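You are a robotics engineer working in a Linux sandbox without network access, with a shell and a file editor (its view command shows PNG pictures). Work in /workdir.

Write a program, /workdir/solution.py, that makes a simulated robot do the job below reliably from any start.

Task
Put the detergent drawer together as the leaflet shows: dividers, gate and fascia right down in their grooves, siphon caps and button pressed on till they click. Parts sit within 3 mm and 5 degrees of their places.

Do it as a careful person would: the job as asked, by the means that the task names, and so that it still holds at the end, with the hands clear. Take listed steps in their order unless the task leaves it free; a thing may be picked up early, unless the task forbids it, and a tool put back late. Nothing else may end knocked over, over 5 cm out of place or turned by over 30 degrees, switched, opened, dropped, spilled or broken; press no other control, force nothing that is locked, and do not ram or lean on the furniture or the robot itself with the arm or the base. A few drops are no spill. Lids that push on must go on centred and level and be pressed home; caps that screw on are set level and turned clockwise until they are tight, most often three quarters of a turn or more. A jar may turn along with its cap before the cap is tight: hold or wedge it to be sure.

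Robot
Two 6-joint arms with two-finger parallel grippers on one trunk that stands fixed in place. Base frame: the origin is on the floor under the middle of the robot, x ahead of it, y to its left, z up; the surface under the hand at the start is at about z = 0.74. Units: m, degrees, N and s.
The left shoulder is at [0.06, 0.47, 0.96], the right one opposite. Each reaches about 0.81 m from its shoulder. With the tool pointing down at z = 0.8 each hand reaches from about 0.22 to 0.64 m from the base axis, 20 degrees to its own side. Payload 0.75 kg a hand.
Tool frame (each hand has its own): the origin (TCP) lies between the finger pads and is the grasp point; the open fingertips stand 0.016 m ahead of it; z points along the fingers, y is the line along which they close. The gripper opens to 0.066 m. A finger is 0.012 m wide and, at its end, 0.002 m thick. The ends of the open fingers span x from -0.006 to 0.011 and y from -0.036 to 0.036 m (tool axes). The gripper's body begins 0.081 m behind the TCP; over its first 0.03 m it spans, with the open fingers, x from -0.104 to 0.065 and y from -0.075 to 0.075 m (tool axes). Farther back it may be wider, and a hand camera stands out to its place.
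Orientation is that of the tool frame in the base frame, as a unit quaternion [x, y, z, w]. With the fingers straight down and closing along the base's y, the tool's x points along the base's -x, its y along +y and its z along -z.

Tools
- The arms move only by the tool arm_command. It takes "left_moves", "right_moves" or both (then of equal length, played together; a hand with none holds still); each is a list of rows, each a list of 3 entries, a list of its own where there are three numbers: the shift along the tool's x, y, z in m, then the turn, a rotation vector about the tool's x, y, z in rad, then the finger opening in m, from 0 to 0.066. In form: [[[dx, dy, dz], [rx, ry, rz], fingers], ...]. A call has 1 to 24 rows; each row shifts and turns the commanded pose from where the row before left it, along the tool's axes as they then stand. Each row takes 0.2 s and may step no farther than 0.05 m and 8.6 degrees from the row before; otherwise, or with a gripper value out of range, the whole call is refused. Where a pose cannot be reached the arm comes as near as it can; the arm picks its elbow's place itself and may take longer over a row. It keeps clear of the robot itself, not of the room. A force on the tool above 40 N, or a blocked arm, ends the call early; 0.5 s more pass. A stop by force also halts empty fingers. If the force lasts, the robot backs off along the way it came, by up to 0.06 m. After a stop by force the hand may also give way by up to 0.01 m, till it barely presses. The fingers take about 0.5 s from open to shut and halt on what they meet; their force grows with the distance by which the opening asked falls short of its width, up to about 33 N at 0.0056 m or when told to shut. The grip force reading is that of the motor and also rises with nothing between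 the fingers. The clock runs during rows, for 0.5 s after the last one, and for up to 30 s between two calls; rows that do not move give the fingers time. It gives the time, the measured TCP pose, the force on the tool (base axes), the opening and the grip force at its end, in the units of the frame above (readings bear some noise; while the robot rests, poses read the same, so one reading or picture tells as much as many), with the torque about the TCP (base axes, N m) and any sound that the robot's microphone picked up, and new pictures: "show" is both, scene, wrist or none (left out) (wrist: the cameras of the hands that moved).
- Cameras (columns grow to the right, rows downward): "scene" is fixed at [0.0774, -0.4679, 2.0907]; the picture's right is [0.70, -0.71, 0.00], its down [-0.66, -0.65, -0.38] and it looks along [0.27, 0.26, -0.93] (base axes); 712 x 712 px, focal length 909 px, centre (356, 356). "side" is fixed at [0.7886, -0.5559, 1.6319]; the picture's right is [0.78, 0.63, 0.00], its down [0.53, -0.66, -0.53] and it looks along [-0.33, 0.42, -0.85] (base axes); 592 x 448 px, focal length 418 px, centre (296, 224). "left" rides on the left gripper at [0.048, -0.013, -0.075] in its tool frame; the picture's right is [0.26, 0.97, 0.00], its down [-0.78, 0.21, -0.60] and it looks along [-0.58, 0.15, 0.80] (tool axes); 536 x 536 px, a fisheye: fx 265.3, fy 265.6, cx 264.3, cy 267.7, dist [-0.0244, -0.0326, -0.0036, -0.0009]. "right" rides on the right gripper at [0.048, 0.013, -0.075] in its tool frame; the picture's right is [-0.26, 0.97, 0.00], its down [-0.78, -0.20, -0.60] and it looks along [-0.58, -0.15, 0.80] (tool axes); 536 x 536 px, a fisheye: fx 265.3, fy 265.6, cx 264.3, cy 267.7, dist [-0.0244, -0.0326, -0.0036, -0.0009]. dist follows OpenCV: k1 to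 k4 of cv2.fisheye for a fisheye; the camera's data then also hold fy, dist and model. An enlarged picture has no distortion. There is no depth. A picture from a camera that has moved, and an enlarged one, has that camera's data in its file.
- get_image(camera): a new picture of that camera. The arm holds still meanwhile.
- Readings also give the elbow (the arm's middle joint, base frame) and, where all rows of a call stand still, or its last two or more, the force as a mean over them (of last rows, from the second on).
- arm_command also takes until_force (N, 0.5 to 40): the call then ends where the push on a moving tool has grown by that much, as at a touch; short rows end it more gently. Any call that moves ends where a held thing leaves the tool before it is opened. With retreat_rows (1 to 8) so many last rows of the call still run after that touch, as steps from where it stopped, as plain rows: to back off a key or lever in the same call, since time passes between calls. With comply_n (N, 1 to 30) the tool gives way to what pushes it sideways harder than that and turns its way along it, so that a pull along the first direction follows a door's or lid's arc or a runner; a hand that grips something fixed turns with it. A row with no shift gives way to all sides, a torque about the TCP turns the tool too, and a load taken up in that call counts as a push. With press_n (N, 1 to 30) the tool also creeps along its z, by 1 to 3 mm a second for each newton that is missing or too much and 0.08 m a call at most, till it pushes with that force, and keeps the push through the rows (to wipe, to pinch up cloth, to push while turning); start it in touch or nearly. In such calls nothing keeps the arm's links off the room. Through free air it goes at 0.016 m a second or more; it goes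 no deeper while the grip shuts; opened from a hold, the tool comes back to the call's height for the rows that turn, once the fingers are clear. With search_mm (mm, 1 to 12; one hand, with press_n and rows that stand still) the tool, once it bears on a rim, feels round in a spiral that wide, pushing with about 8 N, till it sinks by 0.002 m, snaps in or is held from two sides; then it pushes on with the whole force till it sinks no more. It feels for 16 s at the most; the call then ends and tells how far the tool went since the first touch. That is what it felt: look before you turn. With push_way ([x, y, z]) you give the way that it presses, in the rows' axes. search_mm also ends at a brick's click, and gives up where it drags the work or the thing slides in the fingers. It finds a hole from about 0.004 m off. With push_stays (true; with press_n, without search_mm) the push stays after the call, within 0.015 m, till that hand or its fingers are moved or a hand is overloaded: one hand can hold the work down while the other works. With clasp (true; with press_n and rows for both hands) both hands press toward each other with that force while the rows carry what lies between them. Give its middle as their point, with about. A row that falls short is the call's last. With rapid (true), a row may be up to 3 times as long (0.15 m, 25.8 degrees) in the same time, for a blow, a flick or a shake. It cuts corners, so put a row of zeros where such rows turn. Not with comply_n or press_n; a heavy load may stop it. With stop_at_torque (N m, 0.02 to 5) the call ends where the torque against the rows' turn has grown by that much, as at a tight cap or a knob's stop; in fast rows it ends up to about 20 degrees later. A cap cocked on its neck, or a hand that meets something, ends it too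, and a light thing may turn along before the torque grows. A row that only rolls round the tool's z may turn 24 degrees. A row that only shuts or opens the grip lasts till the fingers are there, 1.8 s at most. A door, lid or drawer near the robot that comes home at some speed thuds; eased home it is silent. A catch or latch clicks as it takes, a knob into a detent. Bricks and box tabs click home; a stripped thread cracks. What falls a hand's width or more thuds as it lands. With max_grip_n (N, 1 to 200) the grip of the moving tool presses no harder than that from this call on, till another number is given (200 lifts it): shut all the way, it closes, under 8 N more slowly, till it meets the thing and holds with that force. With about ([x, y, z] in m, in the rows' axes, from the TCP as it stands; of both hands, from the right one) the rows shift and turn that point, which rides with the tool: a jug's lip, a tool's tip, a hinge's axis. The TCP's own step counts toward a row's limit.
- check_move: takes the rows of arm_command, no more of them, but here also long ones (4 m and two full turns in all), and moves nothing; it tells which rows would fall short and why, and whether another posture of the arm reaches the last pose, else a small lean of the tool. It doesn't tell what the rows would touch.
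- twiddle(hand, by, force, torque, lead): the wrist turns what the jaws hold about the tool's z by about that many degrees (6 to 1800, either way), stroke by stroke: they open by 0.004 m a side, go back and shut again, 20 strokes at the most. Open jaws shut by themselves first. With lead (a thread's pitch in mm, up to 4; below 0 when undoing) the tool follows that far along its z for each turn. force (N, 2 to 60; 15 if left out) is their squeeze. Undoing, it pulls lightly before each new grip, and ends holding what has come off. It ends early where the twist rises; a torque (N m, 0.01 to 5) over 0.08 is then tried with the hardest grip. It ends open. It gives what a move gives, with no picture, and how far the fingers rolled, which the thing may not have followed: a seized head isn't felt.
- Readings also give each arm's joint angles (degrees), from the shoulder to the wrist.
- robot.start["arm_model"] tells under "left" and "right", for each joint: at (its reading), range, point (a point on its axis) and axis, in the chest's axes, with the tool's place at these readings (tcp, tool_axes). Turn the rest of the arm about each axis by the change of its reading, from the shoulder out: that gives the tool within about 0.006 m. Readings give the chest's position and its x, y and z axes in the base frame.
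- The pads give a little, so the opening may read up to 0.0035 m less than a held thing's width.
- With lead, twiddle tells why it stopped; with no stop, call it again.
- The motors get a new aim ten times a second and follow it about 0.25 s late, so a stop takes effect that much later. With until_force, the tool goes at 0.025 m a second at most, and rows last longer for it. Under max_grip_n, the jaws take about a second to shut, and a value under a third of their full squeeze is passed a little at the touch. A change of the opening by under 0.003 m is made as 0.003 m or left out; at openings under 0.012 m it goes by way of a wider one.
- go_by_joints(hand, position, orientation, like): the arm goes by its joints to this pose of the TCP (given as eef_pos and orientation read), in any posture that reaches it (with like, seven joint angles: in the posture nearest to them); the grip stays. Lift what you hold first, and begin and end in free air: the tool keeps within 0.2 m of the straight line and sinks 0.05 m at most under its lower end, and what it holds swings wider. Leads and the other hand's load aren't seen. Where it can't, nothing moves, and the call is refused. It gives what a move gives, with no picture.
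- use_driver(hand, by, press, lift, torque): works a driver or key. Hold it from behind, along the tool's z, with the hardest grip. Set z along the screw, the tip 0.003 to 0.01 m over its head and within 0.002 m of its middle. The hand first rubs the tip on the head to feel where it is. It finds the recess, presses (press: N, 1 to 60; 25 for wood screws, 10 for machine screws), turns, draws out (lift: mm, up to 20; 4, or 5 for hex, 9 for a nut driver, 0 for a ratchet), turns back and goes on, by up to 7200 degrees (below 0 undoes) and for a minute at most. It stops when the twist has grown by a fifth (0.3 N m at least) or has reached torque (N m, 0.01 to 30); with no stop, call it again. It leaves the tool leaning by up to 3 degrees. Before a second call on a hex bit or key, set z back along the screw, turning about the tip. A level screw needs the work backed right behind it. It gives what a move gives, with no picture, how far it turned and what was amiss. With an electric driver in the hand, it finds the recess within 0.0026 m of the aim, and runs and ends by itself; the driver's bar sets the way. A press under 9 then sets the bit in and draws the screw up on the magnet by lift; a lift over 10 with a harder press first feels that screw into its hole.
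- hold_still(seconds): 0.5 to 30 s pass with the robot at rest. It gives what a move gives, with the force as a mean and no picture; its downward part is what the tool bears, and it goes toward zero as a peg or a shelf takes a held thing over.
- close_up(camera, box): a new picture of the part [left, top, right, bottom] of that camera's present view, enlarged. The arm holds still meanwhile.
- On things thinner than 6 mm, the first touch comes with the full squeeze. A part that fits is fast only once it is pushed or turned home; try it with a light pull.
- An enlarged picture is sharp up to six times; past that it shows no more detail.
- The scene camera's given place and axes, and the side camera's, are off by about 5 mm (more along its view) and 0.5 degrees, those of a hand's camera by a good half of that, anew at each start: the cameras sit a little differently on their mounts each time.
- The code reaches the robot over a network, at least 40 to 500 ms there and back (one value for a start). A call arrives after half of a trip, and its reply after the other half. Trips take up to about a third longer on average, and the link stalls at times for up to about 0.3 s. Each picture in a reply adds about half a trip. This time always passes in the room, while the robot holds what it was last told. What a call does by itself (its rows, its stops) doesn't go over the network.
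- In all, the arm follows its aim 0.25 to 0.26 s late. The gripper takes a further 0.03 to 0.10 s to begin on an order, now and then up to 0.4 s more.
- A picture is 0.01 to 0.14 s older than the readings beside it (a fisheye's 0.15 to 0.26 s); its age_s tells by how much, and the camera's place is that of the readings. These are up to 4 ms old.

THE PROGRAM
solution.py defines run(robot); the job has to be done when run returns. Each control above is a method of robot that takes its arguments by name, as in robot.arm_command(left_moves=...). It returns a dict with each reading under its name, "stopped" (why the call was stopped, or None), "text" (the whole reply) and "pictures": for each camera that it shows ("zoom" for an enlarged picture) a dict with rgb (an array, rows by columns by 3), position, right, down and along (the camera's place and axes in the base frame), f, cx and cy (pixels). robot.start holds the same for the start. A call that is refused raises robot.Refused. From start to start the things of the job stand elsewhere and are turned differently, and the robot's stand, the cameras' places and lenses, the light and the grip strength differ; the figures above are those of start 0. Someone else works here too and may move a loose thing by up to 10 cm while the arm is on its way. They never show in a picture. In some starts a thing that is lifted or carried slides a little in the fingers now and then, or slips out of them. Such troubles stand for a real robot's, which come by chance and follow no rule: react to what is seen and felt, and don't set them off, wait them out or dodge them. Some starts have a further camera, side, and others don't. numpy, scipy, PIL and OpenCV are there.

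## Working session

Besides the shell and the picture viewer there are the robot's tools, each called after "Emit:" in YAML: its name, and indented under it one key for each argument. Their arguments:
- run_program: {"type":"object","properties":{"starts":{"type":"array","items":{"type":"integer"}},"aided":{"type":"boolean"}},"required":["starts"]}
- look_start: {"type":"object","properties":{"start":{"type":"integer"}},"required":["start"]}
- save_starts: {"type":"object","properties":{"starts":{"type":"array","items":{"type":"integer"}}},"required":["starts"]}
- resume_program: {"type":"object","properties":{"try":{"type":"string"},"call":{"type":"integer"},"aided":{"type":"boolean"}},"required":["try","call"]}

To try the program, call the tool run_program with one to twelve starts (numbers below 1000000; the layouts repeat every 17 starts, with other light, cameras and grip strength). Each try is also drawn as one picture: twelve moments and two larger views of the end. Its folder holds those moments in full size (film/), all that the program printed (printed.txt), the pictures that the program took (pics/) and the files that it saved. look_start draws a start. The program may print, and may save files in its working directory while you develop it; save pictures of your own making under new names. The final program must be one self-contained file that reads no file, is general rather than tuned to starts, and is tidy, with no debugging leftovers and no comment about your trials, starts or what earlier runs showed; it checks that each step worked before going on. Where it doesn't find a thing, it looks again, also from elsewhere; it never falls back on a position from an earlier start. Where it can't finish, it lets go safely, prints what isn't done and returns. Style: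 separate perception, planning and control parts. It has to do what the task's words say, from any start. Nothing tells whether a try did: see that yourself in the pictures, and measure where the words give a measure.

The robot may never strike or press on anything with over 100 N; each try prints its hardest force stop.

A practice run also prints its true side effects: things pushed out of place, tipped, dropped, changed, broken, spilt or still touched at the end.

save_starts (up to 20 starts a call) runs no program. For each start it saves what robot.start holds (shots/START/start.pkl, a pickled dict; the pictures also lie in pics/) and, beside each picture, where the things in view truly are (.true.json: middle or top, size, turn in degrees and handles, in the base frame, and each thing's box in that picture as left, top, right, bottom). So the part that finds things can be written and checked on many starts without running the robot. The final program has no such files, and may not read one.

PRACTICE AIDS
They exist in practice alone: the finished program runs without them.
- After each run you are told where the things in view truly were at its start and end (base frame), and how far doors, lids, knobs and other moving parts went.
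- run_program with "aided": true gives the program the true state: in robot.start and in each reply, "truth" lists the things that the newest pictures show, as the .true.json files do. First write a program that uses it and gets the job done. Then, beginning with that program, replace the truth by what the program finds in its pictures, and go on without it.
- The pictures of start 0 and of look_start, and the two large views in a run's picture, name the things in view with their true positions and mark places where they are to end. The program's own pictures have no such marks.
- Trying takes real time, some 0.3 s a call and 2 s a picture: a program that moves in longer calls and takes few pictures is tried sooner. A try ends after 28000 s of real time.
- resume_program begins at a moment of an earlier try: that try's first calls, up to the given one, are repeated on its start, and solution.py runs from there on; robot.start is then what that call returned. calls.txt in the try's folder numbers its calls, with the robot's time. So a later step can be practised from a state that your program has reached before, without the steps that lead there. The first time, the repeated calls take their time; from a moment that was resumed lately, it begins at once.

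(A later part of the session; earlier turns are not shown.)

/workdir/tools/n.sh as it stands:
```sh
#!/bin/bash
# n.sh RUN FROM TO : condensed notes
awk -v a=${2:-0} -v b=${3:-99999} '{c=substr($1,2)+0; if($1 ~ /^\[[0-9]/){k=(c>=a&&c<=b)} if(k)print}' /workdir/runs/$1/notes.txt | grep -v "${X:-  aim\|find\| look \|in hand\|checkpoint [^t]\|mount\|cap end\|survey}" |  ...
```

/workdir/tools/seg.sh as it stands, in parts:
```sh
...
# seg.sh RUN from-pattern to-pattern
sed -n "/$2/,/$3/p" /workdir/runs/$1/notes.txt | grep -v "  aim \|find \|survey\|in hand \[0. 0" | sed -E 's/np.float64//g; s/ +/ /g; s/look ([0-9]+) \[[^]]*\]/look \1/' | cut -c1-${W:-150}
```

```bash
cd /workdir; X="find\|mount\|survey\|  aim\|cap end\|faces\|checkpoint [^t]" W=150 tools/n.sh 065_start182 20 135
```

```text
[21 17s] strays long divider [-5.9 -6.55 -6.92 -7.06 -7.2 -7.38 -7.56 -7.74 -7.94 -8.06]
[21 17s] own 0.15 0.0
[41 17s] strays long divider [27.78 24.41 22.87 22.09 21.65 20.82 20.21 19.85 19.39 18.87]
[41 17s] own 0.18 0.03
[44 89s] look 1 [ 3.7 1.3 0.61 2.51 1.48 -0.06] drawe:0.69 sipho:0.59 cover:0.77 cap:0.55 cap:0.59
[44 89s] next long divider -1.1 -1.1 best -1.0
[47 99s] lengthwise long divider [ 28.85 179.92] [22. 23. 23. 25. 24. 26. 27. 28. 31. 32. 35. 35. 34. 34. 34. 33. 35. 37. 37. 40. 39. 23. 22. 23. 25. 
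[47 99s] look 2 [ 1.32 0.3 -0.98 -0.33 0.03 0.07] sipho:0.84 cover:0.80 cap:0.75 cap:0.58 butto:0.45 long :0.56
[47 99s] take long divider right -1.37 lean 11.0 [17.69 0. 41.57] 0.003 0.013
[52 112s] look 3 [ 0.6 0.29 -0.18 0.43 0.26 0.14] sipho:0.75 cover:0.62 long :0.70
[54 115s] look 4 [ 0.55 -0.42 -1.1 -0.4 0.35 0.04] sipho:0.83 cover:0.62 long :0.65
[56 119s] gripped [-0.73 -0.33 0.03] 0.001
[58 121s] hangs 18 [38. 36. 36. 32. 0. 0. 0. 1.]
[60 124s] hangs 38 [58. 38. 44. 38. 0. 1. 1. 1.]
[62 124s] in hand [0. 0. 0. 0. 0. 0.]
[62 124s] look 5 [-0.14 -0.24 -0.03 -0.29 -0.36 -0.02] sipho:0.75 cover:0.77 cap:0.66 long :0.75
[65 134s] in hand [0. 0. 0. 0. 0. 0.]
[65 134s] look 6 [ 0.19 0.69 2.64 -0.36 -0.42 -0.16] drawe:0.73 divid:0.71 long :0.75
[65 134s] rel [-8.76 -2.33 28.57 -8.69 -3.04 33.84] 10.1
[65 134s] try 1 [111.5 0. 0. ] False
[67 138s] look 7 [-0.03 -0.54 -0.01 -0.03 0.06 -0.06] drawe:0.71 divid:0.55 long :0.64
[67 138s] rel [-9.09 0.1 7.1 -9. -0.71 13.64] 1.8
[71 145s] look 8 [-0.32 -0.57 0.14 -0.12 -0.01 -0.17] drawe:0.71 divid:0.51 long :0.64
[71 145s] rel [-3.83 0.15 4.37 -3.75 0.14 10.37] 1.1
[73 148s] in hand [0. 0. 0. 0. 0. 0.]
[73 148s] look 9 [ 0.35 -0.08 0.26 -0.15 0.09 -0.23] drawe:0.71 divid:0.49 long :0.61
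[73 148s] rel [ 3.54 1.3 -7.36 3.69 0.97 0.77] 2.0
[75 150s] look 10 [-0.03 0.15 0.18 -0.09 0.1 0. ] drawe:0.71 divid:0.56 long :0.58
[75 150s] rel [ 3.3 -1.35 -10.34 3.58 0.59 0.65] 1.8
[77 153s] hangs 14 [136. 136. 0. 117. 0. 0. 0. 0.]
[79 156s] hangs 27 [145. 40. -0. 62. 0. 1. 1. 0.]
[83 169s] look 11 [ 19.42 -23.6 -12.52 3.86 4.38 1.74] drawe:0.66 sipho:0.52 divid:0.77 short:0.54 long :0.50
[84 169s] in hand [0. 0. 0. 0. 0. 0.]
[84 169s] look 12 [ 0.52 0.34 -0.19 0.19 0.1 0.2 ] drawe:0.73 sipho:0.69 divid:0.71 short:0.51 long :0.73
[85 169s] look 13 [ 0.32 0.55 -0.08 0.12 0.13 0.24] drawe:0.73 long :0.73
[85 169s] watched [ 0. -0.02 0.16 -0.02 -0.09 -0.02] [66. 63. 63. 62. 50. 49. 48. 47. 46. 45. 34. 28.]
[85 169s] rel [-7.46 -0.28 31.93 -7.35 -1.18 38.98] 13.5
[85 169s] try 2 [111.5 0. 0. ] True
[87 176s] look 14 [-0.13 -0.06 0.62 0.03 -0.11 -0.02] drawe:0.72 divid:0.57 long :0.65
[88 176s] look 15 [ 0.09 0.65 -0.88 0.18 0.25 0.08] drawe:0.72 long :0.65
[88 176s] watched [-0.02 0.01 -0.18 -0. -0.15 -0.01] [ 48. 43. 43. 37. 30. 29. 28. 27. 26. 22. 17. -12.]
[88 176s] rel [-5.99 1.49 8.33 -5.95 2.15 12.56] 2.9
[90 180s] look 16 [-0.21 -0.41 0.21 -0.17 0.03 -0.26] drawe:0.71 divid:0.53 long :0.63
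[91 180s] look 17 [-0.21 0.62 -0.96 0.11 0.15 0.03] drawe:0.71 long :0.63
[91 180s] watched [-0.01 0.03 -0.05 -0.03 -0.13 -0.04] [47. 43. 42. 42. 30. 28. 26. 26. 24. 21. 16. -1.]
[91 180s] rel [-2.92 -0.13 0.75 -2.82 -0.34 7.32] 0.4
[93 184s] in hand [0. 0. 0. 0. 0. 0.]
[93 184s] look 18 [-0.01 0.1 0.25 0.01 0.08 -0.14] drawe:0.71 divid:0.53 long :0.59
[94 184s] look 19 [0.21 0.45 0.02 0.09 0.05 0.03] drawe:0.71 long :0.59
[94 184s] watched [-0.02 0.01 -0.13 0. -0.16 -0.02] [45. 42. 41. 28. 27. 26. 24. 18. 16. 13. 11. 2.]
[94 184s] rel [ 1.43 -0.46 -8.05 1.6 -0.36 0.54] 1.2
[96 188s] look 20 [ 0.08 -0.01 -0.29 0.04 0.02 -0.04] drawe:0.72 divid:0.54 long :0.62
[97 188s] look 21 [-0.17 0.54 -0.26 0.1 0.08 0.09] drawe:0.72 long :0.62
[97 188s] watched [-0.01 -0.01 0.05 0. 0.06 0.01] [49. 44. 39. 29. 29. 28. 26. 21. 17. 14. 12. 4.]
[97 188s] rel [ 2.4 -2.91 -9.7 2.64 -1.57 0.66] 3.9
[99 192s] look 22 [-0.04 0.08 0.06 -0.02 -0.06 0.04] drawe:0.71 divid:0.54 long :0.59
[100 192s] look 23 [-0.11 -0.09 -0.27 -0.01 0.1 0.01] drawe:0.71 long :0.59
[100 192s] watched [-0.01 0.01 -0.07 0.01 -0.02 0. ] [47. 43. 36. 29. 27. 26. 24. 20. 17. 12. 9. 6.]
[100 192s] rel [ 2.24 -2.31 -13.47 2.69 -1.65 0.71] 3.5
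[102 196s] hangs 17 [135. 44. 0. 135. 0. 1. 1. 0.]
[104 199s] hangs 32 [149. 34. -0. 30. 0. 1. 1. 1.]
[106 202s] in hand [0. 0. 0. 0. 0. 0.]
[106 202s] look 24 [-0.16 0.37 0.11 0.06 -0.25 0.17] drawe:0.72 sipho:0.72 divid:0.68 gate:0.50 long :0.73
[107 202s] look 25 [ 0.98 -0.24 2.19 -0.19 -0.28 0.11] drawe:0.72 long :0.73
[107 202s] watched [-0.02 0. -0.03 -0.01 -0.18 -0.03] [66. 62. 61. 61. 47. 47. 47. 46. 45. 35. 29. 23.]
[107 202s] rel [-5.38 -0.72 32.59 -5.3 -1.06 38.68] 13.1
[107 202s] try 3 [111.5 0. 0. ] True
[109 208s] look 26 [-0.25 -0.66 0.26 -0.07 0.11 -0.12] drawe:0.71 divid:0.52 long :0.69
[110 208s] look 27 [-0.48 -0.19 -1.36 0.05 0.15 -0.1 ] drawe:0.71 long :0.69
[110 208s] watched [-0.02 0.05 -0.15 -0.03 -0.25 -0.07] [51. 47. 47. 45. 32. 32. 31. 30. 29. 27. 22. -3.]
[110 208s] rel [-5.12 -2.04 8.74 -5.03 -1.7 14.9 ] 1.2
[112 212s] look 28 [ 0.03 -0.16 0.08 -0.1 0.1 -0.1 ] drawe:0.70 divid:0.56 long :0.66
[113 212s] look 29 [-0.13 -0.01 -0.24 0.04 0.07 0. ] drawe:0.70 long :0.66
[113 212s] watched [-0.02 0.01 -0.07 -0.01 -0.09 -0.01] [47. 43. 43. 41. 28. 27. 27. 26. 25. 22. 16. -8.]
[113 212s] rel [-2.71 -1.72 2.62 -2.61 -1.5 9.34] 0.9
[115 217s] in hand [0. 0. 0. 0. 0. 0.]
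[115 217s] look 30 [-0.02 0.09 0.2 -0.06 0.03 -0.13] drawe:0.71 divid:0.57 long :0.62
[116 217s] look 31 [ 0.21 0.36 -0.15 0.04 -0.02 0.04] drawe:0.71 long :0.62
[116 217s] watched [-0.04 0. -0.09 0.01 -0.07 -0. ] [47. 43. 38. 31. 30. 29. 26. 22. 19. 15. 13. -8.]
[116 217s] rel [ 3.91 -1.26 -8.55 4.09 -1.18 0.6 ] 1.5
[118 221s] look 32 [ 0.1 -0.08 -0.01 -0.09 -0.02 -0.15] drawe:0.71 divid:0.57 long :0.62
[119 221s] look 33 [-0.46 -0.11 -0.46 0.02 0.14 -0.01] drawe:0.71 long :0.62
[119 221s] watched [-0.01 -0.03 0.09 0.01 0.13 0.03] [49. 44. 39. 32. 31. 28. 25. 22. 21. 17. 14. -1.]
[119 221s] rel [ 5.1 -3.51 -11.69 5.44 -2.37 0.61] 3.2
[121 225s] hangs 17 [134. 107. 35. 116. 0. 0. 1. 0.]
[123 228s] hangs 29 [144. 39. -0. 37. 0. 1. 1. 1.]
[125 231s] in hand [0. 0. 0. 0. 0. 0.]
[125 231s] look 34 [-0.1 0.56 0.24 0.17 -0.11 0.3 ] drawe:0.72 sipho:0.72 divid:0.71 gate:0.53 long :0.73
[126 231s] look 35 [ 1.02 -0.38 2.16 -0.21 -0.32 0.07] drawe:0.72 long :0.73
[126 231s] watched [-0.02 0. -0. -0.01 -0.17 -0.03] [66. 61. 61. 57. 48. 48. 48. 47. 45. 40. 29. -8.]
[126 231s] rel [-9.04 -0. 31.93 -8.98 -0.72 36.99] 13.7
[126 231s] try 4 [111.5 0. 0. ] True
[128 237s] look 36 [-0.17 -0.81 0.22 -0.01 0.04 -0.22] drawe:0.70 divid:0.58 long :0.64
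[129 237s] look 37 [-0.63 -0.31 -1.28 0.01 0.15 -0.1 ] drawe:0.70 long :0.64
[129 237s] watched [-0.03 0.05 -0.27 -0.02 -0.33 -0.06] [47. 43. 42. 41. 29. 28. 28. 25. 25. 19. 14. -5.]
[129 237s] rel [-7.48 2.28 6.02 -7.41 2.4 11.69] 1.7
[133 245s] look 38 [-0.03 -0.07 0.21 -0.13 0.06 -0. ] drawe:0.71 divid:0.57 long :0.65
[134 245s] look 39 [-0.03 0.13 -0.17 -0. -0.01 -0.01] drawe:0.71 long :0.65
[134 245s] watched [-0.02 -0.01 -0.07 -0.02 -0.14 -0. ] [47. 43. 43. 40. 29. 28. 27. 26. 24. 19. 15. -9.]
[134 245s] rel [-6.88 0.4 1.96 -6.79 1.01 8.33] 0.9
```

```bash
cd /workdir; tools/v.sh 065_start182 3 520 2 5 6 8 12 13; grep -n "lengthwise\|TROUBLE\|own \|strays" runs/065_start182/notes.txt | cut -c1-330 | head -30; sed -n 229,262p src/47_world.py
```

```text
18:[21 17s] strays long divider [-5.9  -6.55 -6.92 -7.06 -7.2  -7.38 -7.56 -7.74 -7.94 -8.06]
20:[21 17s] own 0.15 0.0
36:[41 17s] strays long divider [27.78 24.41 22.87 22.09 21.65 20.82 20.21 19.85 19.39 18.87]
38:[41 17s] own 0.18 0.03
46:[47 99s] lengthwise long divider [ 28.85 179.92] [22. 23. 23. 25. 24. 26. 27. 28. 31. 32. 35. 35. 34. 34. 34. 33. 35. 37. 37. 40. 39. 23. 22. 23. 25. 24. 27. 25. 24. 27. 25. 28. 28. 30. 30. 31. 36. 37. 42. 44. 44. 45.]
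296:[237 399s] TROUBLE the long divider does not enter its guide
574:[441 721s] TROUBLE the long divider does not enter its guide
778:[604 998s] TROUBLE the long divider is not the right way round in the fingers
793:[622 1017s] set down at [ 0.52 -0.1   0.74] [0. 0. 1.]
800:[634 1062s] lengthwise long divider [ -26.4  -179.92] [78. 78. 78. 74. 70. 65. 63. 59. 56. 59. 59. 54. 54. 51. 51. 46. 43. 38. 37. 33. 29. 90. 92. 89. 83. 80. 72. 67. 62. 56. 55. 51. 47. 44. 41. 39. 37. 33. 29. 27. 25. 27.]
803:[639 1075s] lengthwise drawer [2.76 0.11] [-8. -6. -4. -3.  1.  6. 14. 10.  3. -1. -2.]
804:[639 1075s] lengthwise long divider [ 8.27 -0.11] [ 69.  71.  72.  73.  73.  68.  65.  64.  65.  71.  85.  90.  93. 107.  73.  71.  52.  50.  46.  50.  54.  66.  58.  53.  56.  61.  59.  62.  61.  62.  62.  66.  64.  64.  63.  60.  58.  53.  56.
872:[690 1161s] down 0.0005
915:[724 1227s] down 0.0005
936:[746 1266s] lengthwise drawer [2.44 0.08] [-5. -1.  1.  7. 23. 30. 31. 26. 11.  1.  2.]
958:[758 1288s] down 0.0005
999:[792 1354s] down 0.0005
1036:[837 1462s] lengthwise drawer [-2.06 -0.17] [ -8.  -7.  -5.  -4.  23.  22.  -4.  -5.  -6.  -7. -10.]
1049:[855 1488s] lengthwise drawer [2.72 0.43] [ 8. 13. 16. 18. 26. 53. 74. 36. 25. 21. 20.]
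1069:[869 1514s] down 0.011981162922935384
1098:[903 1583s] set down at [ 0.49 -0.16  0.75] [0.97 0.26 0.  ]
1133:[943 1660s] down 0.013931494309815107
1177:[989 1747s] down 0.0005
1199:[1012 1800s] set down at [ 0.41 -0.32  0.76] [-1.  0.  0.]
1236:[1053 1882s] down 0.0025
1286:[1103 1972s] down 0.0005
    def _try_lengthwise(self, view, thing, others):
        """A long thing's long edges fit wherever it is along its length: tries it at several places.

        The long divider, which only its ribs tell from its reverse, is also tried end for end.
        """
        bodies = [part for part in self.with_parts(thing) if part in others]
        T, tried = thing.frame.T, []
        span, turns, tilt = (15, (0,), 0.05) if thing.name == "drawer" else (30, (0, 180), 0.5)
        for turn, shift in itertools.product(turns, range(-span, span + 1, 3)):
            thing.frame.T = T @ pose(shift * MM * X, rot(Z, turn))
            thing.loosen(2, tilt, 0.1, 0.5)
            outcome = fit([view], bodies, [thing.frame], others, 0.002, 0.002)
            merit = sum(map(outcome.merit, bodies))
            if len(turns) > 1:
                merit += outcome.merit(thing, lambda edges: np.abs(edges.along[:, 0]) < 0.5)
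            tried.append((merit - 0.1 * abs(shift), thing.frame.T) if shift or turn else (merit + 2, T))
        thing.frame.T = max(tried, key=lambda rival: rival[0])[1]
        if (np.array(gap(T, thing.frame.T)) > (0.001, 90)).any(): note("lengthwise", thing.name, (difference(T, thing.frame.T) / MM_DEG)[[0, 5]], np.array([m for m, _ in tried]).round())  #DEV

    def _try_heights(self, view, thing, others):
        """A part may have stuck on its way down."""
        T, tried = thing.frame.T, []
        for height in (0, 5, 10, 16, 22, 28, 33, 38):
            thing.frame.T = shifted(T, height * MM * Z)
            self._loosen(thing, None, True)
            merit = fit([view], [thing], [thing.frame], others, 0.002, 0.002).merit(thing)
            tried.append((merit - 3 - 0.1 * height, thing.frame.T) if height else (merit, T))
        thing.frame.T = max(tried, key=lambda rival: rival[0])[1]
        if thing.frame.T is not T: note("heights", np.array([m for m, _ in tried]))  #DEV

    @staticmethod
    def _find_in_hand(view, thing, others):
        """A held thing may have slid or turned between the pads."""
        T, pads = thing.frame.T, thing.frame.parent.T @ pose(PADS)
```

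View /workdir/view/a.png

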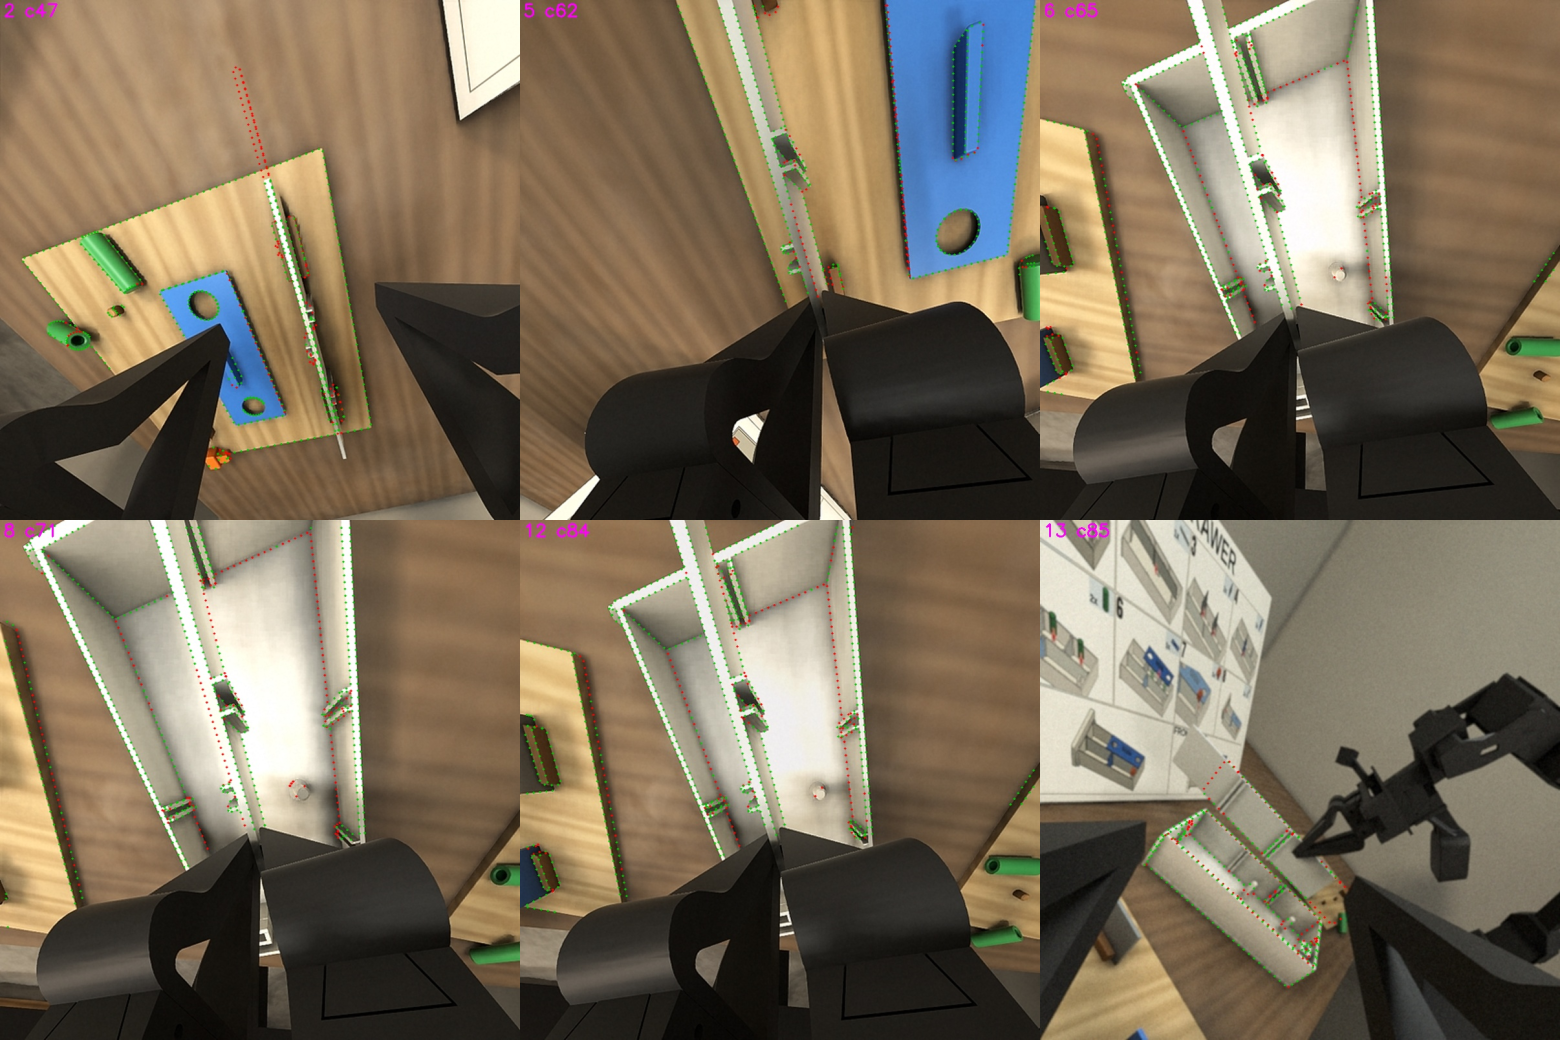

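```bash
cd /workdir; sed -n 1,204p src/47_world.py; sed -n 1,42p runs/065_start182/notes.txt | sed 's/np.float64//g; s/  */ /g' | cut -c1-200
```

```text
# ======================================================================================
# Perception: keeping track of everything
# ======================================================================================

FIRM_GRIP = (1.0, 0.5, 0.8, 1.2, 2, 1.2)


class Trouble(Exception):
    """A step did not go as planned."""


def cube(middle, half):
    return middle + np.array(box(*[(-half, half)] * 3))


class World:
    """The things on the table, as the fixed cameras and the hands' cameras show them."""

    REGION = np.array(box((0.2, 0.72), (-0.62, 0.48), (TABLE + BOARD,)))

    def __init__(self, robot):
        self.camera = FixedCamera(robot, "scene")
        self.things, self.fixtures, self.edge = [], [], None

    def named(self, name):
        return [thing for thing in self.things if thing.name == name]

    @property
    def drawer(self):
        return self.named("drawer")[0]

    @property
    def boards(self):
        return [thing for thing in self.things if thing.kind.tone == "wood"]

    def loose(self, name=None):
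        """The parts, or those of one name, that are not yet in their seats."""
        return [thing for thing in self.things
                if not thing.seated and thing.name not in FURNITURE and name in (None, thing.name)]

    def holder_of(self, thing):
        """The drawer or board that a part is in, or all but touches; or None."""
        for holder in self.named("drawer") + self.boards:
            points, bounds = apply(inverse(holder.pose()) @ thing.pose(), thing.kind.skin), holder.kind.corners
            if ((points > bounds.min(0) - 0.005) & (points < bounds.max(0) + 0.005)).all(1).any():
                return holder
        return None

    def obstacles(self, but=()):
        return [thing for thing in self.things if not thing.held and thing not in but] + self.fixtures

    def survey(self, parts, zoom=3):
        """Finds the furniture and these loose parts from above, with the arms out of the way."""
        view = self.camera.view(self.REGION, zoom)
        if self.edge is None:
            self._place_camera(view)
        chart = Chart(view)
        self.edge = chart.edge if self.edge is None else self.edge
        found, cloth = self._find_drawer(view, chart), chart.cloth()
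        if cloth:
            chart.strike_out(cloth)
        find_all(FURNITURE[1:], view, chart, found, self.things)
        names = [thing.name for thing in found]
        found += [thing for thing in self.things if thing.held or thing.name in FURNITURE and thing.name not in names]
        self._find_loose(view, chart, found, parts)
        if not self.fixtures:
            self.fixtures = [self._side_wall()] + [cloth] * bool(cloth)
        note("survey", [(t.name, round(t.score, 2)) for t in found])  #DEV

    def _place_camera(self, view):
        """Corrects the fixed camera's pose by the drawer and the boards, which stand flat on the table."""
        chart = Chart(view)
        found = self._find_drawer(view, chart)
        find_all(FURNITURE[1:3], view, chart, found)
        for thing in found:
            thing.loosen(15, 0.02, 0.02, 3)
        fit([view], found, [view.frame] + [thing.frame for thing in found], reach=0.004)

    def _find_drawer(self, view, chart):
        """The drawer, and what is in it."""
        if not self.named("drawer"):
            found = []
            find_all(["drawer"], view, chart, found)
            if not found:
                raise Trouble("the drawer is not to be seen")
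            return found
        drawer, parts = self.drawer, self.with_parts(self.drawer)[1:]
        white = chart.maps["white"]
        chart.maps["white"] = np.maximum(white, chart.maps["blue"] * any(part.name == "cover" for part in parts))
        guesses = [shifted(T, Z * (TABLE - T[2, 3])) for T in chart.guesses(drawer.kind, [], 3)]
        guesses += [T @ pose(rotation=rot(Z, 180)) for T in guesses]
        chart.maps["white"] = white
        drawer.score = best_fit(view, drawer, [drawer.pose()] + guesses, [], 0.012, parts)
        if drawer.score < 0.25:
            raise Trouble("the drawer is not to be seen")
        chart.strike_out(drawer, tones=("white", "grey"))
        for part in parts:
            chart.strike_out(part, 3, ("grey", part.kind.tone))
        return [drawer] + parts

    def search_from(self, arm, parts):
        """Looks for those of these parts that are missing with a hand's camera."""
        region = apply(arm.camera.frame.world(), box((-0.3, 0.3), (-0.3, 0.3), (0.3,)))
        view = self.look(arm, region)[0]
        chart = Chart(view)
        for thing in self.things:
            if thing.kind.tone != "wood":
                chart.strike_out(thing)
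        self._find_loose(view, chart, self.things, parts)

    def _find_loose(self, view, chart, known, names):
        """Makes the known things, and those of these names that the view shows beside them, all there is."""
        missing = [name for name in KINDS for _ in range(names.count(name) - [t.name for t in known].count(name))]
        find_all(missing, view, chart, known, self.things)
        self.things = known
        for thing in known:
            if thing.frame.parent is None:
                thing.square_up()
                if thing.name == "cap" and thing.lies():
                    thing.loosen(1, 1, 0.5, 1)
                    tell_ends(view, thing, fit([view], [thing], [thing.frame], known, 0.001))

    def _side_wall(self):
        """The table ends at a wall on the right: the hands stay near the things on that side."""
        y = min(thing.corners()[:, 1].min() for thing in self.things) / MM - 140
        return Body(solids("other", box((-100, 1000), (y - 200, y), (0, 2000))), Frame(np.eye(4)))

    def look(self, arm, points, detail=None, sought=None, checked=None, doubted=False, aloft=False):
        """Fits the tool and the things in view to the hand's pictures of some points, and of a detail.

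        A thing that is sought may have been moved, and if doubted may lie another way round;
        one that is checked may stand off its seat. Aloft, what the hand holds touches nothing else.
        """
        views = [arm.view(region) for region in (points, detail) if region is not None]
        view, tool, doubt = views[0], arm.frame, arm.loosen()
        seen = self._shown_by(view)
        standing = [thing for thing in seen if not thing.held]
        movable = [thing for thing in seen if thing in (arm.holds, checked) or not (thing.seated or thing.held)]
        for thing in self.things:
            thing.score = 0.0
        if not standing:
            return views
        distance = min(norm(thing.middle() - view.frame.world()[:3, 3]) for thing in standing)
        shift, turn = np.sqrt(np.diag(doubt).reshape(2, 3).max(1))
        reach = 3 * np.hypot(shift, turn * distance)
        if reach > 0.006:
            search(view, standing, [tool], seen, reach, np.degrees(2.5 * turn))
        if sought in standing:
            sought.loosen(15, 0.05, 0.1, 8) if sought.name in FURNITURE else sought.loosen(15, 3, 1, 8)
            search(view, [t for t in self.with_parts(sought) if t in seen], [sought.frame], seen, 0.02, 12)
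            if doubted and sought.name not in FURNITURE:
                sought.square_up()
                guesses = [sought.pose()] + rivals(sought, self.things, view.frame.world()[:3, 3])
                best_fit(view, sought, guesses, seen, 0.003)
        for thing in standing:
            if thing.name == "drawer" or thing.name == "long divider" and thing is sought:
                self._try_lengthwise(view, thing, seen)
        if checked in seen:
            self._try_heights(view, checked, seen)
        if sought and arm.holds in seen:
            self._find_in_hand(views[-1], arm.holds, seen)
            if aloft:
                self._find_slide(views[-1], arm.holds, seen)
        for thing in movable:
            self._loosen(thing, tool, thing is sought or thing is checked)
        outcome = fit(views, seen, [tool] + [thing.frame for thing in movable], (), 0.003, 0.0008)
        for thing in seen:
            thing.score = outcome.score(thing)
            thing.lay_on(self.things, view.frame.world()[:3, 3])
        if max(thing.score for thing in standing) > 0.3:
            arm.calibration.learn(tool.T, outcome.covariance[:6, :6])
        show(views, outcome, arm, seen)  #DEV
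        for thing in seen:
            if thing.seated or thing.held and not aloft:
                continue
            if thing.name == "cap":
                tell_ends(views[-1], thing, outcome)
            elif thing.name == "fascia" and thing.pose()[2, 2] > 0.8:
                tell_faces(view, thing, seen)
        return views

    def _shown_by(self, view):
        return [thing for thing in self.things if thing.name != "leaflet"
                and view.contains(view.project(apply(thing.pose(), thing.kind.skin)), -20).sum() > 4]

    def watch(self, watcher, thing, view):
        """Finds how a part lies between the pads, from its own hand's view and one from the side."""
        side = watcher.view(cube(thing.middle(), max(0.04, 0.8 * thing.kind.radius)))
        pads = thing.frame.parent.T @ pose(PADS)
        seen, T, tried = self._shown_by(side), thing.frame.T, []
        watcher.frame.expect((3, 3, 3, 1, 1, 1))
        backdrop = fit([side], self.with_parts(self.drawer), [watcher.frame], seen, 0.006, 0.0008)
        stride = min(np.degrees(0.005 / thing.kind.radius), 12)
        for turn, across, along in box((0, -1, 1, -2, 2), (0, -5, 5), (0, -5, 5)):
            thing.frame.T = turned(shifted(T, np.array([across, 0, along]) * MM), rot(Y, turn * stride), PADS)
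            thing.loosen_about(pads, (3, 0.4, 3, 1, 6, 1))
            merit = fit([side, view], [thing], [thing.frame], self.things, 0.003, 0.0015).merit(thing)
            tried.append((merit - 4 * any((turn, across, along)), thing.frame.T))
        thing.frame.T = max(tried, key=lambda rival: rival[0])[1]
        thing.loosen_about(pads, FIRM_GRIP)
        outcome = fit([side, view], [thing], [thing.frame], self.things, 0.0015, 0.0008)
        outcome.groups += backdrop.groups  #DEV
        show([side, view], outcome, watcher, seen)  #DEV
        note("watched", difference(pose(PADS), thing.frame.T @ inverse(T) @ pose(PADS)) / MM_DEG, np.sort([m for m, _ in tried])[::-1][:45:4].round())  #DEV
[5 3s] mount left 0.96 [ 0.89 1.79 2.48 -0.06 0.05 -0.25]
[11 12s] mount right 0.97 [ 0.92 4.09 1.75 -0.13 -0.07 0.3 ]
[21 17s] find drawer 0.58 [ 0.43 -0.04 0.76] [ 0. -0. 1.]
[21 17s] find siphon board 0.4 [0.4 0.25 0.75] [-0. -0. 1.]
[21 17s] find divider board 0.53 [0.4 0.24 0.75] [-0. -0. 1.]
[21 17s] find siphon board 0.46 [ 0.42 -0.36 0.75] [-0. 0. 1.]
[21 17s] find drawer 0.77 [ 0.43 -0.04 0.76] [ 0. -0. 1.]
[21 17s] find siphon board 0.71 [ 0.42 -0.36 0.75] [ 0. -0. 1.]
[21 17s] find divider board 0.61 [0.4 0.24 0.75] [-0. 0. 1.]
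[21 17s] find leaflet 0.63 [ 0.69 -0.05 0.87] [0. 0. 1.]
[21 17s] find cover 0.79 [ 0.43 -0.36 0.76] [-0. -0. 1.]
[21 17s] find gate 0.56 [0.34 0.21 0.78] [ 0.01 -0.01 1. ]
[21 17s] find cap 0.72 [ 0.39 -0.25 0.76] [-1. -0.01 -0.01]
[21 17s] find cap 0.62 [ 0.31 -0.28 0.75] [-0.88 -0.05 0.47]
[21 17s] find button 0.48 [ 0.34 -0.47 0.76] [-1. -0.07 0.02]
[21 17s] find fascia 0.58 [0.41 0.3 0.78] [0.01 0. 1. ]
[21 17s] find long divider 0.24 [0.42 0.31 0.76] [-0.06 -0.98 -0.2 ]
[21 17s] strays long divider [-5.9 -6.55 -6.92 -7.06 -7.2 -7.38 -7.56 -7.74 -7.94 -8.06]
[21 17s] find long divider 0.0 [0. 0. 0.02] [0. 0. 1.]
[21 17s] own 0.15 0.0
[21 17s] find short divider 0.65 [0.45 0.23 0.77] [ 0.02 -0.01 1. ]
[21 17s] find short divider 0.56 [0.44 0.16 0.77] [ 0.02 -0.01 1. ]
[21 17s] cap end 40 0.25 0.69 0.54 0.43 -0.43
[21 17s] survey [('drawer', (0.77)), ('siphon board', (0.71)), ('divider board', (0.61)), ('leaflet', (0.63)), ('cover', (0.79)), ('gate', (0.56)), ('cap', (0.72)), ('cap', (0.62)), ('button', (0.48))
[21 17s] checkpoint surveyed
[41 17s] find siphon board 0.61 [ 0.42 -0.36 0.75] [-0. 0. 1.]
[41 17s] find divider board 0.54 [0.4 0.24 0.75] [0. 0. 1.]
[41 17s] find leaflet 0.63 [ 0.69 -0.05 0.87] [0. 0. 1.]
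[41 17s] find cover 0.71 [ 0.43 -0.36 0.76] [-0. -0. 1.]
[41 17s] find gate 0.54 [0.34 0.2 0.78] [-0. -0. 1.]
[41 17s] find cap 0.79 [ 0.39 -0.25 0.76] [-1. -0.01 -0.02]
[41 17s] find cap 0.63 [ 0.31 -0.28 0.75] [-0.86 0.12 -0.49]
[41 17s] find button 0.67 [ 0.34 -0.47 0.76] [-1. -0. -0.]
[41 17s] find fascia 0.58 [0.41 0.3 0.79] [0. 0. 1.]
[41 17s] find long divider 0.2 [0.43 0.32 0.76] [ 0.09 0.98 -0.16]
[41 17s] strays long divider [27.78 24.41 22.87 22.09 21.65 20.82 20.21 19.85 19.39 18.87]
[41 17s] find long divider 0.16 [ 0.42 -0. 0.79] [-0.22 0.32 0.92]
[41 17s] own 0.18 0.03
[41 17s] find short divider 0.61 [0.45 0.23 0.77] [ 0. -0.01 1. ]
[41 17s] find short divider 0.53 [0.44 0.16 0.77] [ 0. -0.01 1. ]
[41 17s] cap end 0 0.26 0.71 0.65 1.0 1.0
[41 17s] survey [('drawer', (0.72)), ('siphon board', (0.61)), ('divider board', (0.54)), ('leaflet', (0.63)), ('cover', (0.71)), ('gate', (0.54)), ('cap', (0.79)), ('cap', (0.63)), ('button', (0.67))
```

```bash
cd /workdir; cat tools/dev.py; cat src/05_dev.py; cat tools/hy.sh tools/rs.sh
```

```text
import glob, json, os, sys, pickle
import numpy as np, cv2
np.set_printoptions(precision=3,suppress=True,linewidth=170)
def load_src(upto='99'):
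    g={'__name__':'sol'}
    for f in sorted(glob.glob('/workdir/src/*.py')):
        if os.path.basename(f)[:2]<=upto: exec(compile(open(f).read(),f,'exec'),g)
    g.pop('__name__');return g
def pic(path):
    d=json.load(open(path[:-4]+'.json'));d['rgb']=cv2.imread(path)[:,:,::-1].copy();d['path']=path
    return d
def campose(p):
    T=np.eye(4);R=np.c_[p['right'],p['down'],p['along']];u,_,v=np.linalg.svd(R);T[:3,:3]=u@v;T[:3,3]=p['position'];return T
def draw(view,groups,scale=1,crop=None):
    im=cv2.resize(view.rgb[:,:,::-1],None,fx=scale,fy=scale,interpolation=cv2.INTER_CUBIC)
    for g in groups:
        if g.view is not view: continue
        T=g.body.frame.world();px=view.project(g.points@T[:3,:3].T+T[:3,3]);s=g.support(1.2*g.pitch)
        for p,q in zip(px,s):
            c=(0,200,0) if q>0.4 else (0,0,255)
            cv2.circle(im,tuple(int(v) for v in ((p+0.5)*scale-0.5)*16),int(16*max(1,scale*0.6)),c,-1,cv2.LINE_AA,4)
    return im
def readlog(run):
    out=[];f=open(run+'/log.pkl','rb')
    while True:
        try: out.append(pickle.load(f))
        except EOFError: return out
sys.path.insert(0,'/workdir/tools')
from mont import mont
def looks(run,detail=False):
    """yield (n, record, picture) for each stored look"""
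    L=readlog(run);files=sorted(glob.glob(run+'/pics/*_zoom.png'),key=lambda f:int(os.path.basename(f).split('_')[0]))
    off=len(open(run+'/calls.txt').readlines())-(len(L)-1);zooms=[i+off for i,e in enumerate(L) if e[0]=='close_up'];files=files[-len(zooms):]
    for f in sorted(glob.glob(run+'/look*.pkl')):
        d=pickle.load(open(f,'rb'));two=os.path.exists(f[:-4]+'d.jpg')
        if d['call'] in zooms and len(files)==len(zooms) and (two or not detail): yield int(f[-7:-4]),d,files[zooms.index(d['call'])-(two and not detail)]
class Replay:
    """fake robot that hands out the stored pictures of a run from a call on"""
    Refused=KeyError
    def __init__(s,run,call):
        s.L=readlog(run);s.i=call;s.start=s.L[0][2]
        zf=sorted(glob.glob(run+'/pics/*_zoom.png'),key=lambda f:int(os.path.basename(f).split('_')[0]))
        sf=sorted(glob.glob(run+'/pics/*_scene.png'),key=lambda f:int(os.path.basename(f).split('_')[0]))
        zi=[i for i,e in enumerate(s.L) if e[0]=='close_up'];si=[i for i,e in enumerate(s.L) if e[0]=='get_image']
        s.files=dict(zip(zi[::-1],zf[::-1]));s.files.update(zip(si[::-1],sf[::-1]));s.surveys=si
    def nxt(s,name,key):
        s.i+=1
        while s.L[s.i][0]!=name: s.i+=1
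        r=dict(s.L[s.i][2]);p=dict(r['pictures'][key]);p['rgb']=cv2.imread(s.files[s.i])[:,:,::-1].copy();r['pictures']={key:p};return r
    def get_image(s,camera): return s.nxt('get_image',camera)
    def close_up(s,camera,box): return s.nxt('close_up','zoom')
def state(G,run,call):
    G["Thing"].astray=False
    class R:
        Refused=KeyError
    return G['restore'](R(),'/workdir/runs/%s/state%03d.pkl'%(run,call))
import pickle as _pickle, time as _time  #DEV
np.set_printoptions(precision=2, suppress=True, linewidth=200)  #DEV
_dev = dict(n=0, calls=0, f=None, on=False, t=0)  #DEV
def note(*words):  #DEV
    if _dev['on']:  #DEV
        _dev['f'] = _dev['f'] or open('notes.txt', 'w')  #DEV
        print('[%d %ds]' % (_dev['calls'], _dev['t']), *words, file=_dev['f'], flush=True)  #DEV
def show(views, outcome, arm, seen):  #DEV
    if not _dev['on']: return  #DEV
    _dev['n'] += 1  #DEV
    for view, tag in zip(views, ('', 'd', 'e')):  #DEV
        k = 1.5 if view.size[0] < 800 else 1  #DEV
        im = cv2.resize(np.clip(view.rgb[:, :, ::-1], 0, 255).astype(np.uint8), None, fx=k, fy=k, interpolation=cv2.INTER_CUBIC)  #DEV
        for g in outcome.groups:  #DEV
            for p, q in zip(view.project(apply(g.body.frame.world(), g.points)), g.support(1.2 * g.pitch)) if g.view is view else ():  #DEV
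                cv2.circle(im, tuple(int(v) for v in ((p + 0.5) * k - 0.5) * 16), 18, (0, 200, 0) if q > 0.4 else (0, 0, 255), -1, cv2.LINE_AA, 4)  #DEV
        cv2.putText(im, '%d c%d' % (_dev['n'], _dev['calls']), (5, 25), 0, 0.9, (255, 0, 255), 2)  #DEV
        cv2.imwrite('look%03d%s.jpg' % (_dev['n'], tag), im)  #DEV
    _pickle.dump(dict(call=_dev['calls'], things=[(t.name, t.pose(), t.held, t.seated) for t in seen], camera=view.frame.world(), tool=arm and arm.tool(), width=arm and arm.width, f=view.f, centre=view.centre), open('look%03d.pkl' % _dev['n'], 'wb'))  #DEV
    note('look', _dev['n'], arm and difference(arm.frame.expected, arm.frame.T) / MM_DEG, ' '.join('%s:%.2f' % (t.name[:5], t.score) for t in seen if outcome.amount(t) > 8))  #DEV
class Log:  #DEV
    def __init__(s, robot):  #DEV
        s.r = robot; s.start = robot.start; s.Refused = robot.Refused; s.f = open('log.pkl', 'wb'); _dev['on'] = True  #DEV
        s.dump('start', {}, robot.start)  #DEV
    def dump(s, name, kw, r):  #DEV
        d = dict(r); d['pictures'] = {k: {a: b for a, b in v.items() if a != 'rgb'} for k, v in r.get('pictures', {}).items()}  #DEV
        _pickle.dump((name, kw, d, _time.time()), s.f); s.f.flush(); _dev['t'] = r.get('time', _dev['t'])  #DEV
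    def __getattr__(s, name):  #DEV
        def f(**kw):  #DEV
            r = getattr(s.r, name)(**kw); _dev['calls'] += 1; s.dump(name, kw, r)  #DEV
            return r  #DEV
        return f  #DEV
def checkpoint(job, label='', **extra):  #DEV
    if not _dev['on']: return  #DEV
    class P(_pickle.Pickler):  #DEV
        def persistent_id(s, o):  #DEV
            if isinstance(o, Log): return ('robot', 0)  #DEV
            if isinstance(o, type) and globals().get(o.__name__) is o and o.__module__ == Log.__module__: return ('class', o.__name__)  #DEV
            if isinstance(o, Kind): return ('kind', [k for k, v in KINDS.items() if v is o][0])  #DEV
            if isinstance(o, list):  #DEV
                for k, v in KINDS.items():  #DEV
                    if v.solids is o: return ('solids', k)  #DEV
    with open('state%03d.pkl' % _dev['calls'], 'wb') as f: P(f, 2).dump((job, extra, _dev['calls'], _dev['n']))  #DEV
    note('checkpoint', label)  #DEV
def restore(robot, path):  #DEV
    class U(_pickle.Unpickler):  #DEV
        def persistent_load(s, p):  #DEV
            return robot if p[0] == 'robot' else globals().get(p[1], Job) if p[0] == 'class' else KINDS[p[1]] if p[0] == 'kind' else KINDS[p[1]].solids  #DEV
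    job, extra, _dev['calls'], _dev['n'] = U(open(path, 'rb')).load()  #DEV
    return job, extra  #DEV
#!/bin/bash
# hy.sh RUN STATE CALL [extra] : replay the log of RUN from checkpoint STATE up to CALL, then go on live (resume at CALL)
cat > /workdir/exp/r.py <<F
class Hybrid:
    def __init__(s, robot, run, first, last):
        import glob, os
        s.r, s.i, s.last, s.Refused, s.L = robot, first, last, robot.Refused, []
        f = open(run + '/log.pkl', 'rb')
        try:
            while True: s.L.append(_pickle.load(f))
        except EOFError: pass
        s.start, s.files = robot.start, {}
        for name, tag in (('close_up', 'zoom'), ('get_image', 'scene')):
            fs = sorted(glob.glob(run + '/pics/*_%s.png' % tag), key=lambda f: int(os.path.basename(f).split('_')[0]))
            s.files.update(zip([i for i, e in enumerate(s.L) if e[0] == name][::-1], fs[::-1]))
    def __getattr__(s, name):
        def f(**kw):
            s.i += 1
            if s.i > s.last: return getattr(s.r, name)(**kw)
            assert s.L[s.i][0] == name, (s.i, name, s.L[s.i][0])
            if s.L[s.i][1] != kw: note('replay differs', s.i, name)
            r = dict(s.L[s.i][2])
            if s.i in s.files:
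                r['pictures'] = {k: dict(v, rgb=cv2.imread(s.files[s.i])[:, :, ::-1].copy()) for k, v in r['pictures'].items()}
            return r
        return f
def run(robot):
    Thing.astray=False;robot=Log(Hybrid(robot,'/workdir/runs/$1',$2,$3));J,ex=restore(robot,'/workdir/runs/$1/state$(printf %03d $2).pkl')
    J.arms[0].partner,J.arms[1].partner=J.arms[::-1]
    ${4:-pass}
    J.carry_on()
F
/workdir/tools/mk.sh exp/r.py
#!/bin/bash
# rs.sh RUN CALL : build a solution that resumes from a checkpoint
cat > /workdir/exp/r.py <<F
def run(robot):
    Thing.astray=False;robot=Log(robot);J,ex=restore(robot,'/workdir/runs/$1/state$(printf %03d $2).pkl')
    J.arms[0].partner,J.arms[1].partner=J.arms[::-1]
    for a,b in zip(J.steps,leaflet_steps()):
        for k,v in vars(b).items():
            if k not in vars(a) or k=='approaches': setattr(a,k,v)
    ${3:-pass}
    J.carry_on()
F
/workdir/tools/mk.sh exp/r.py
```

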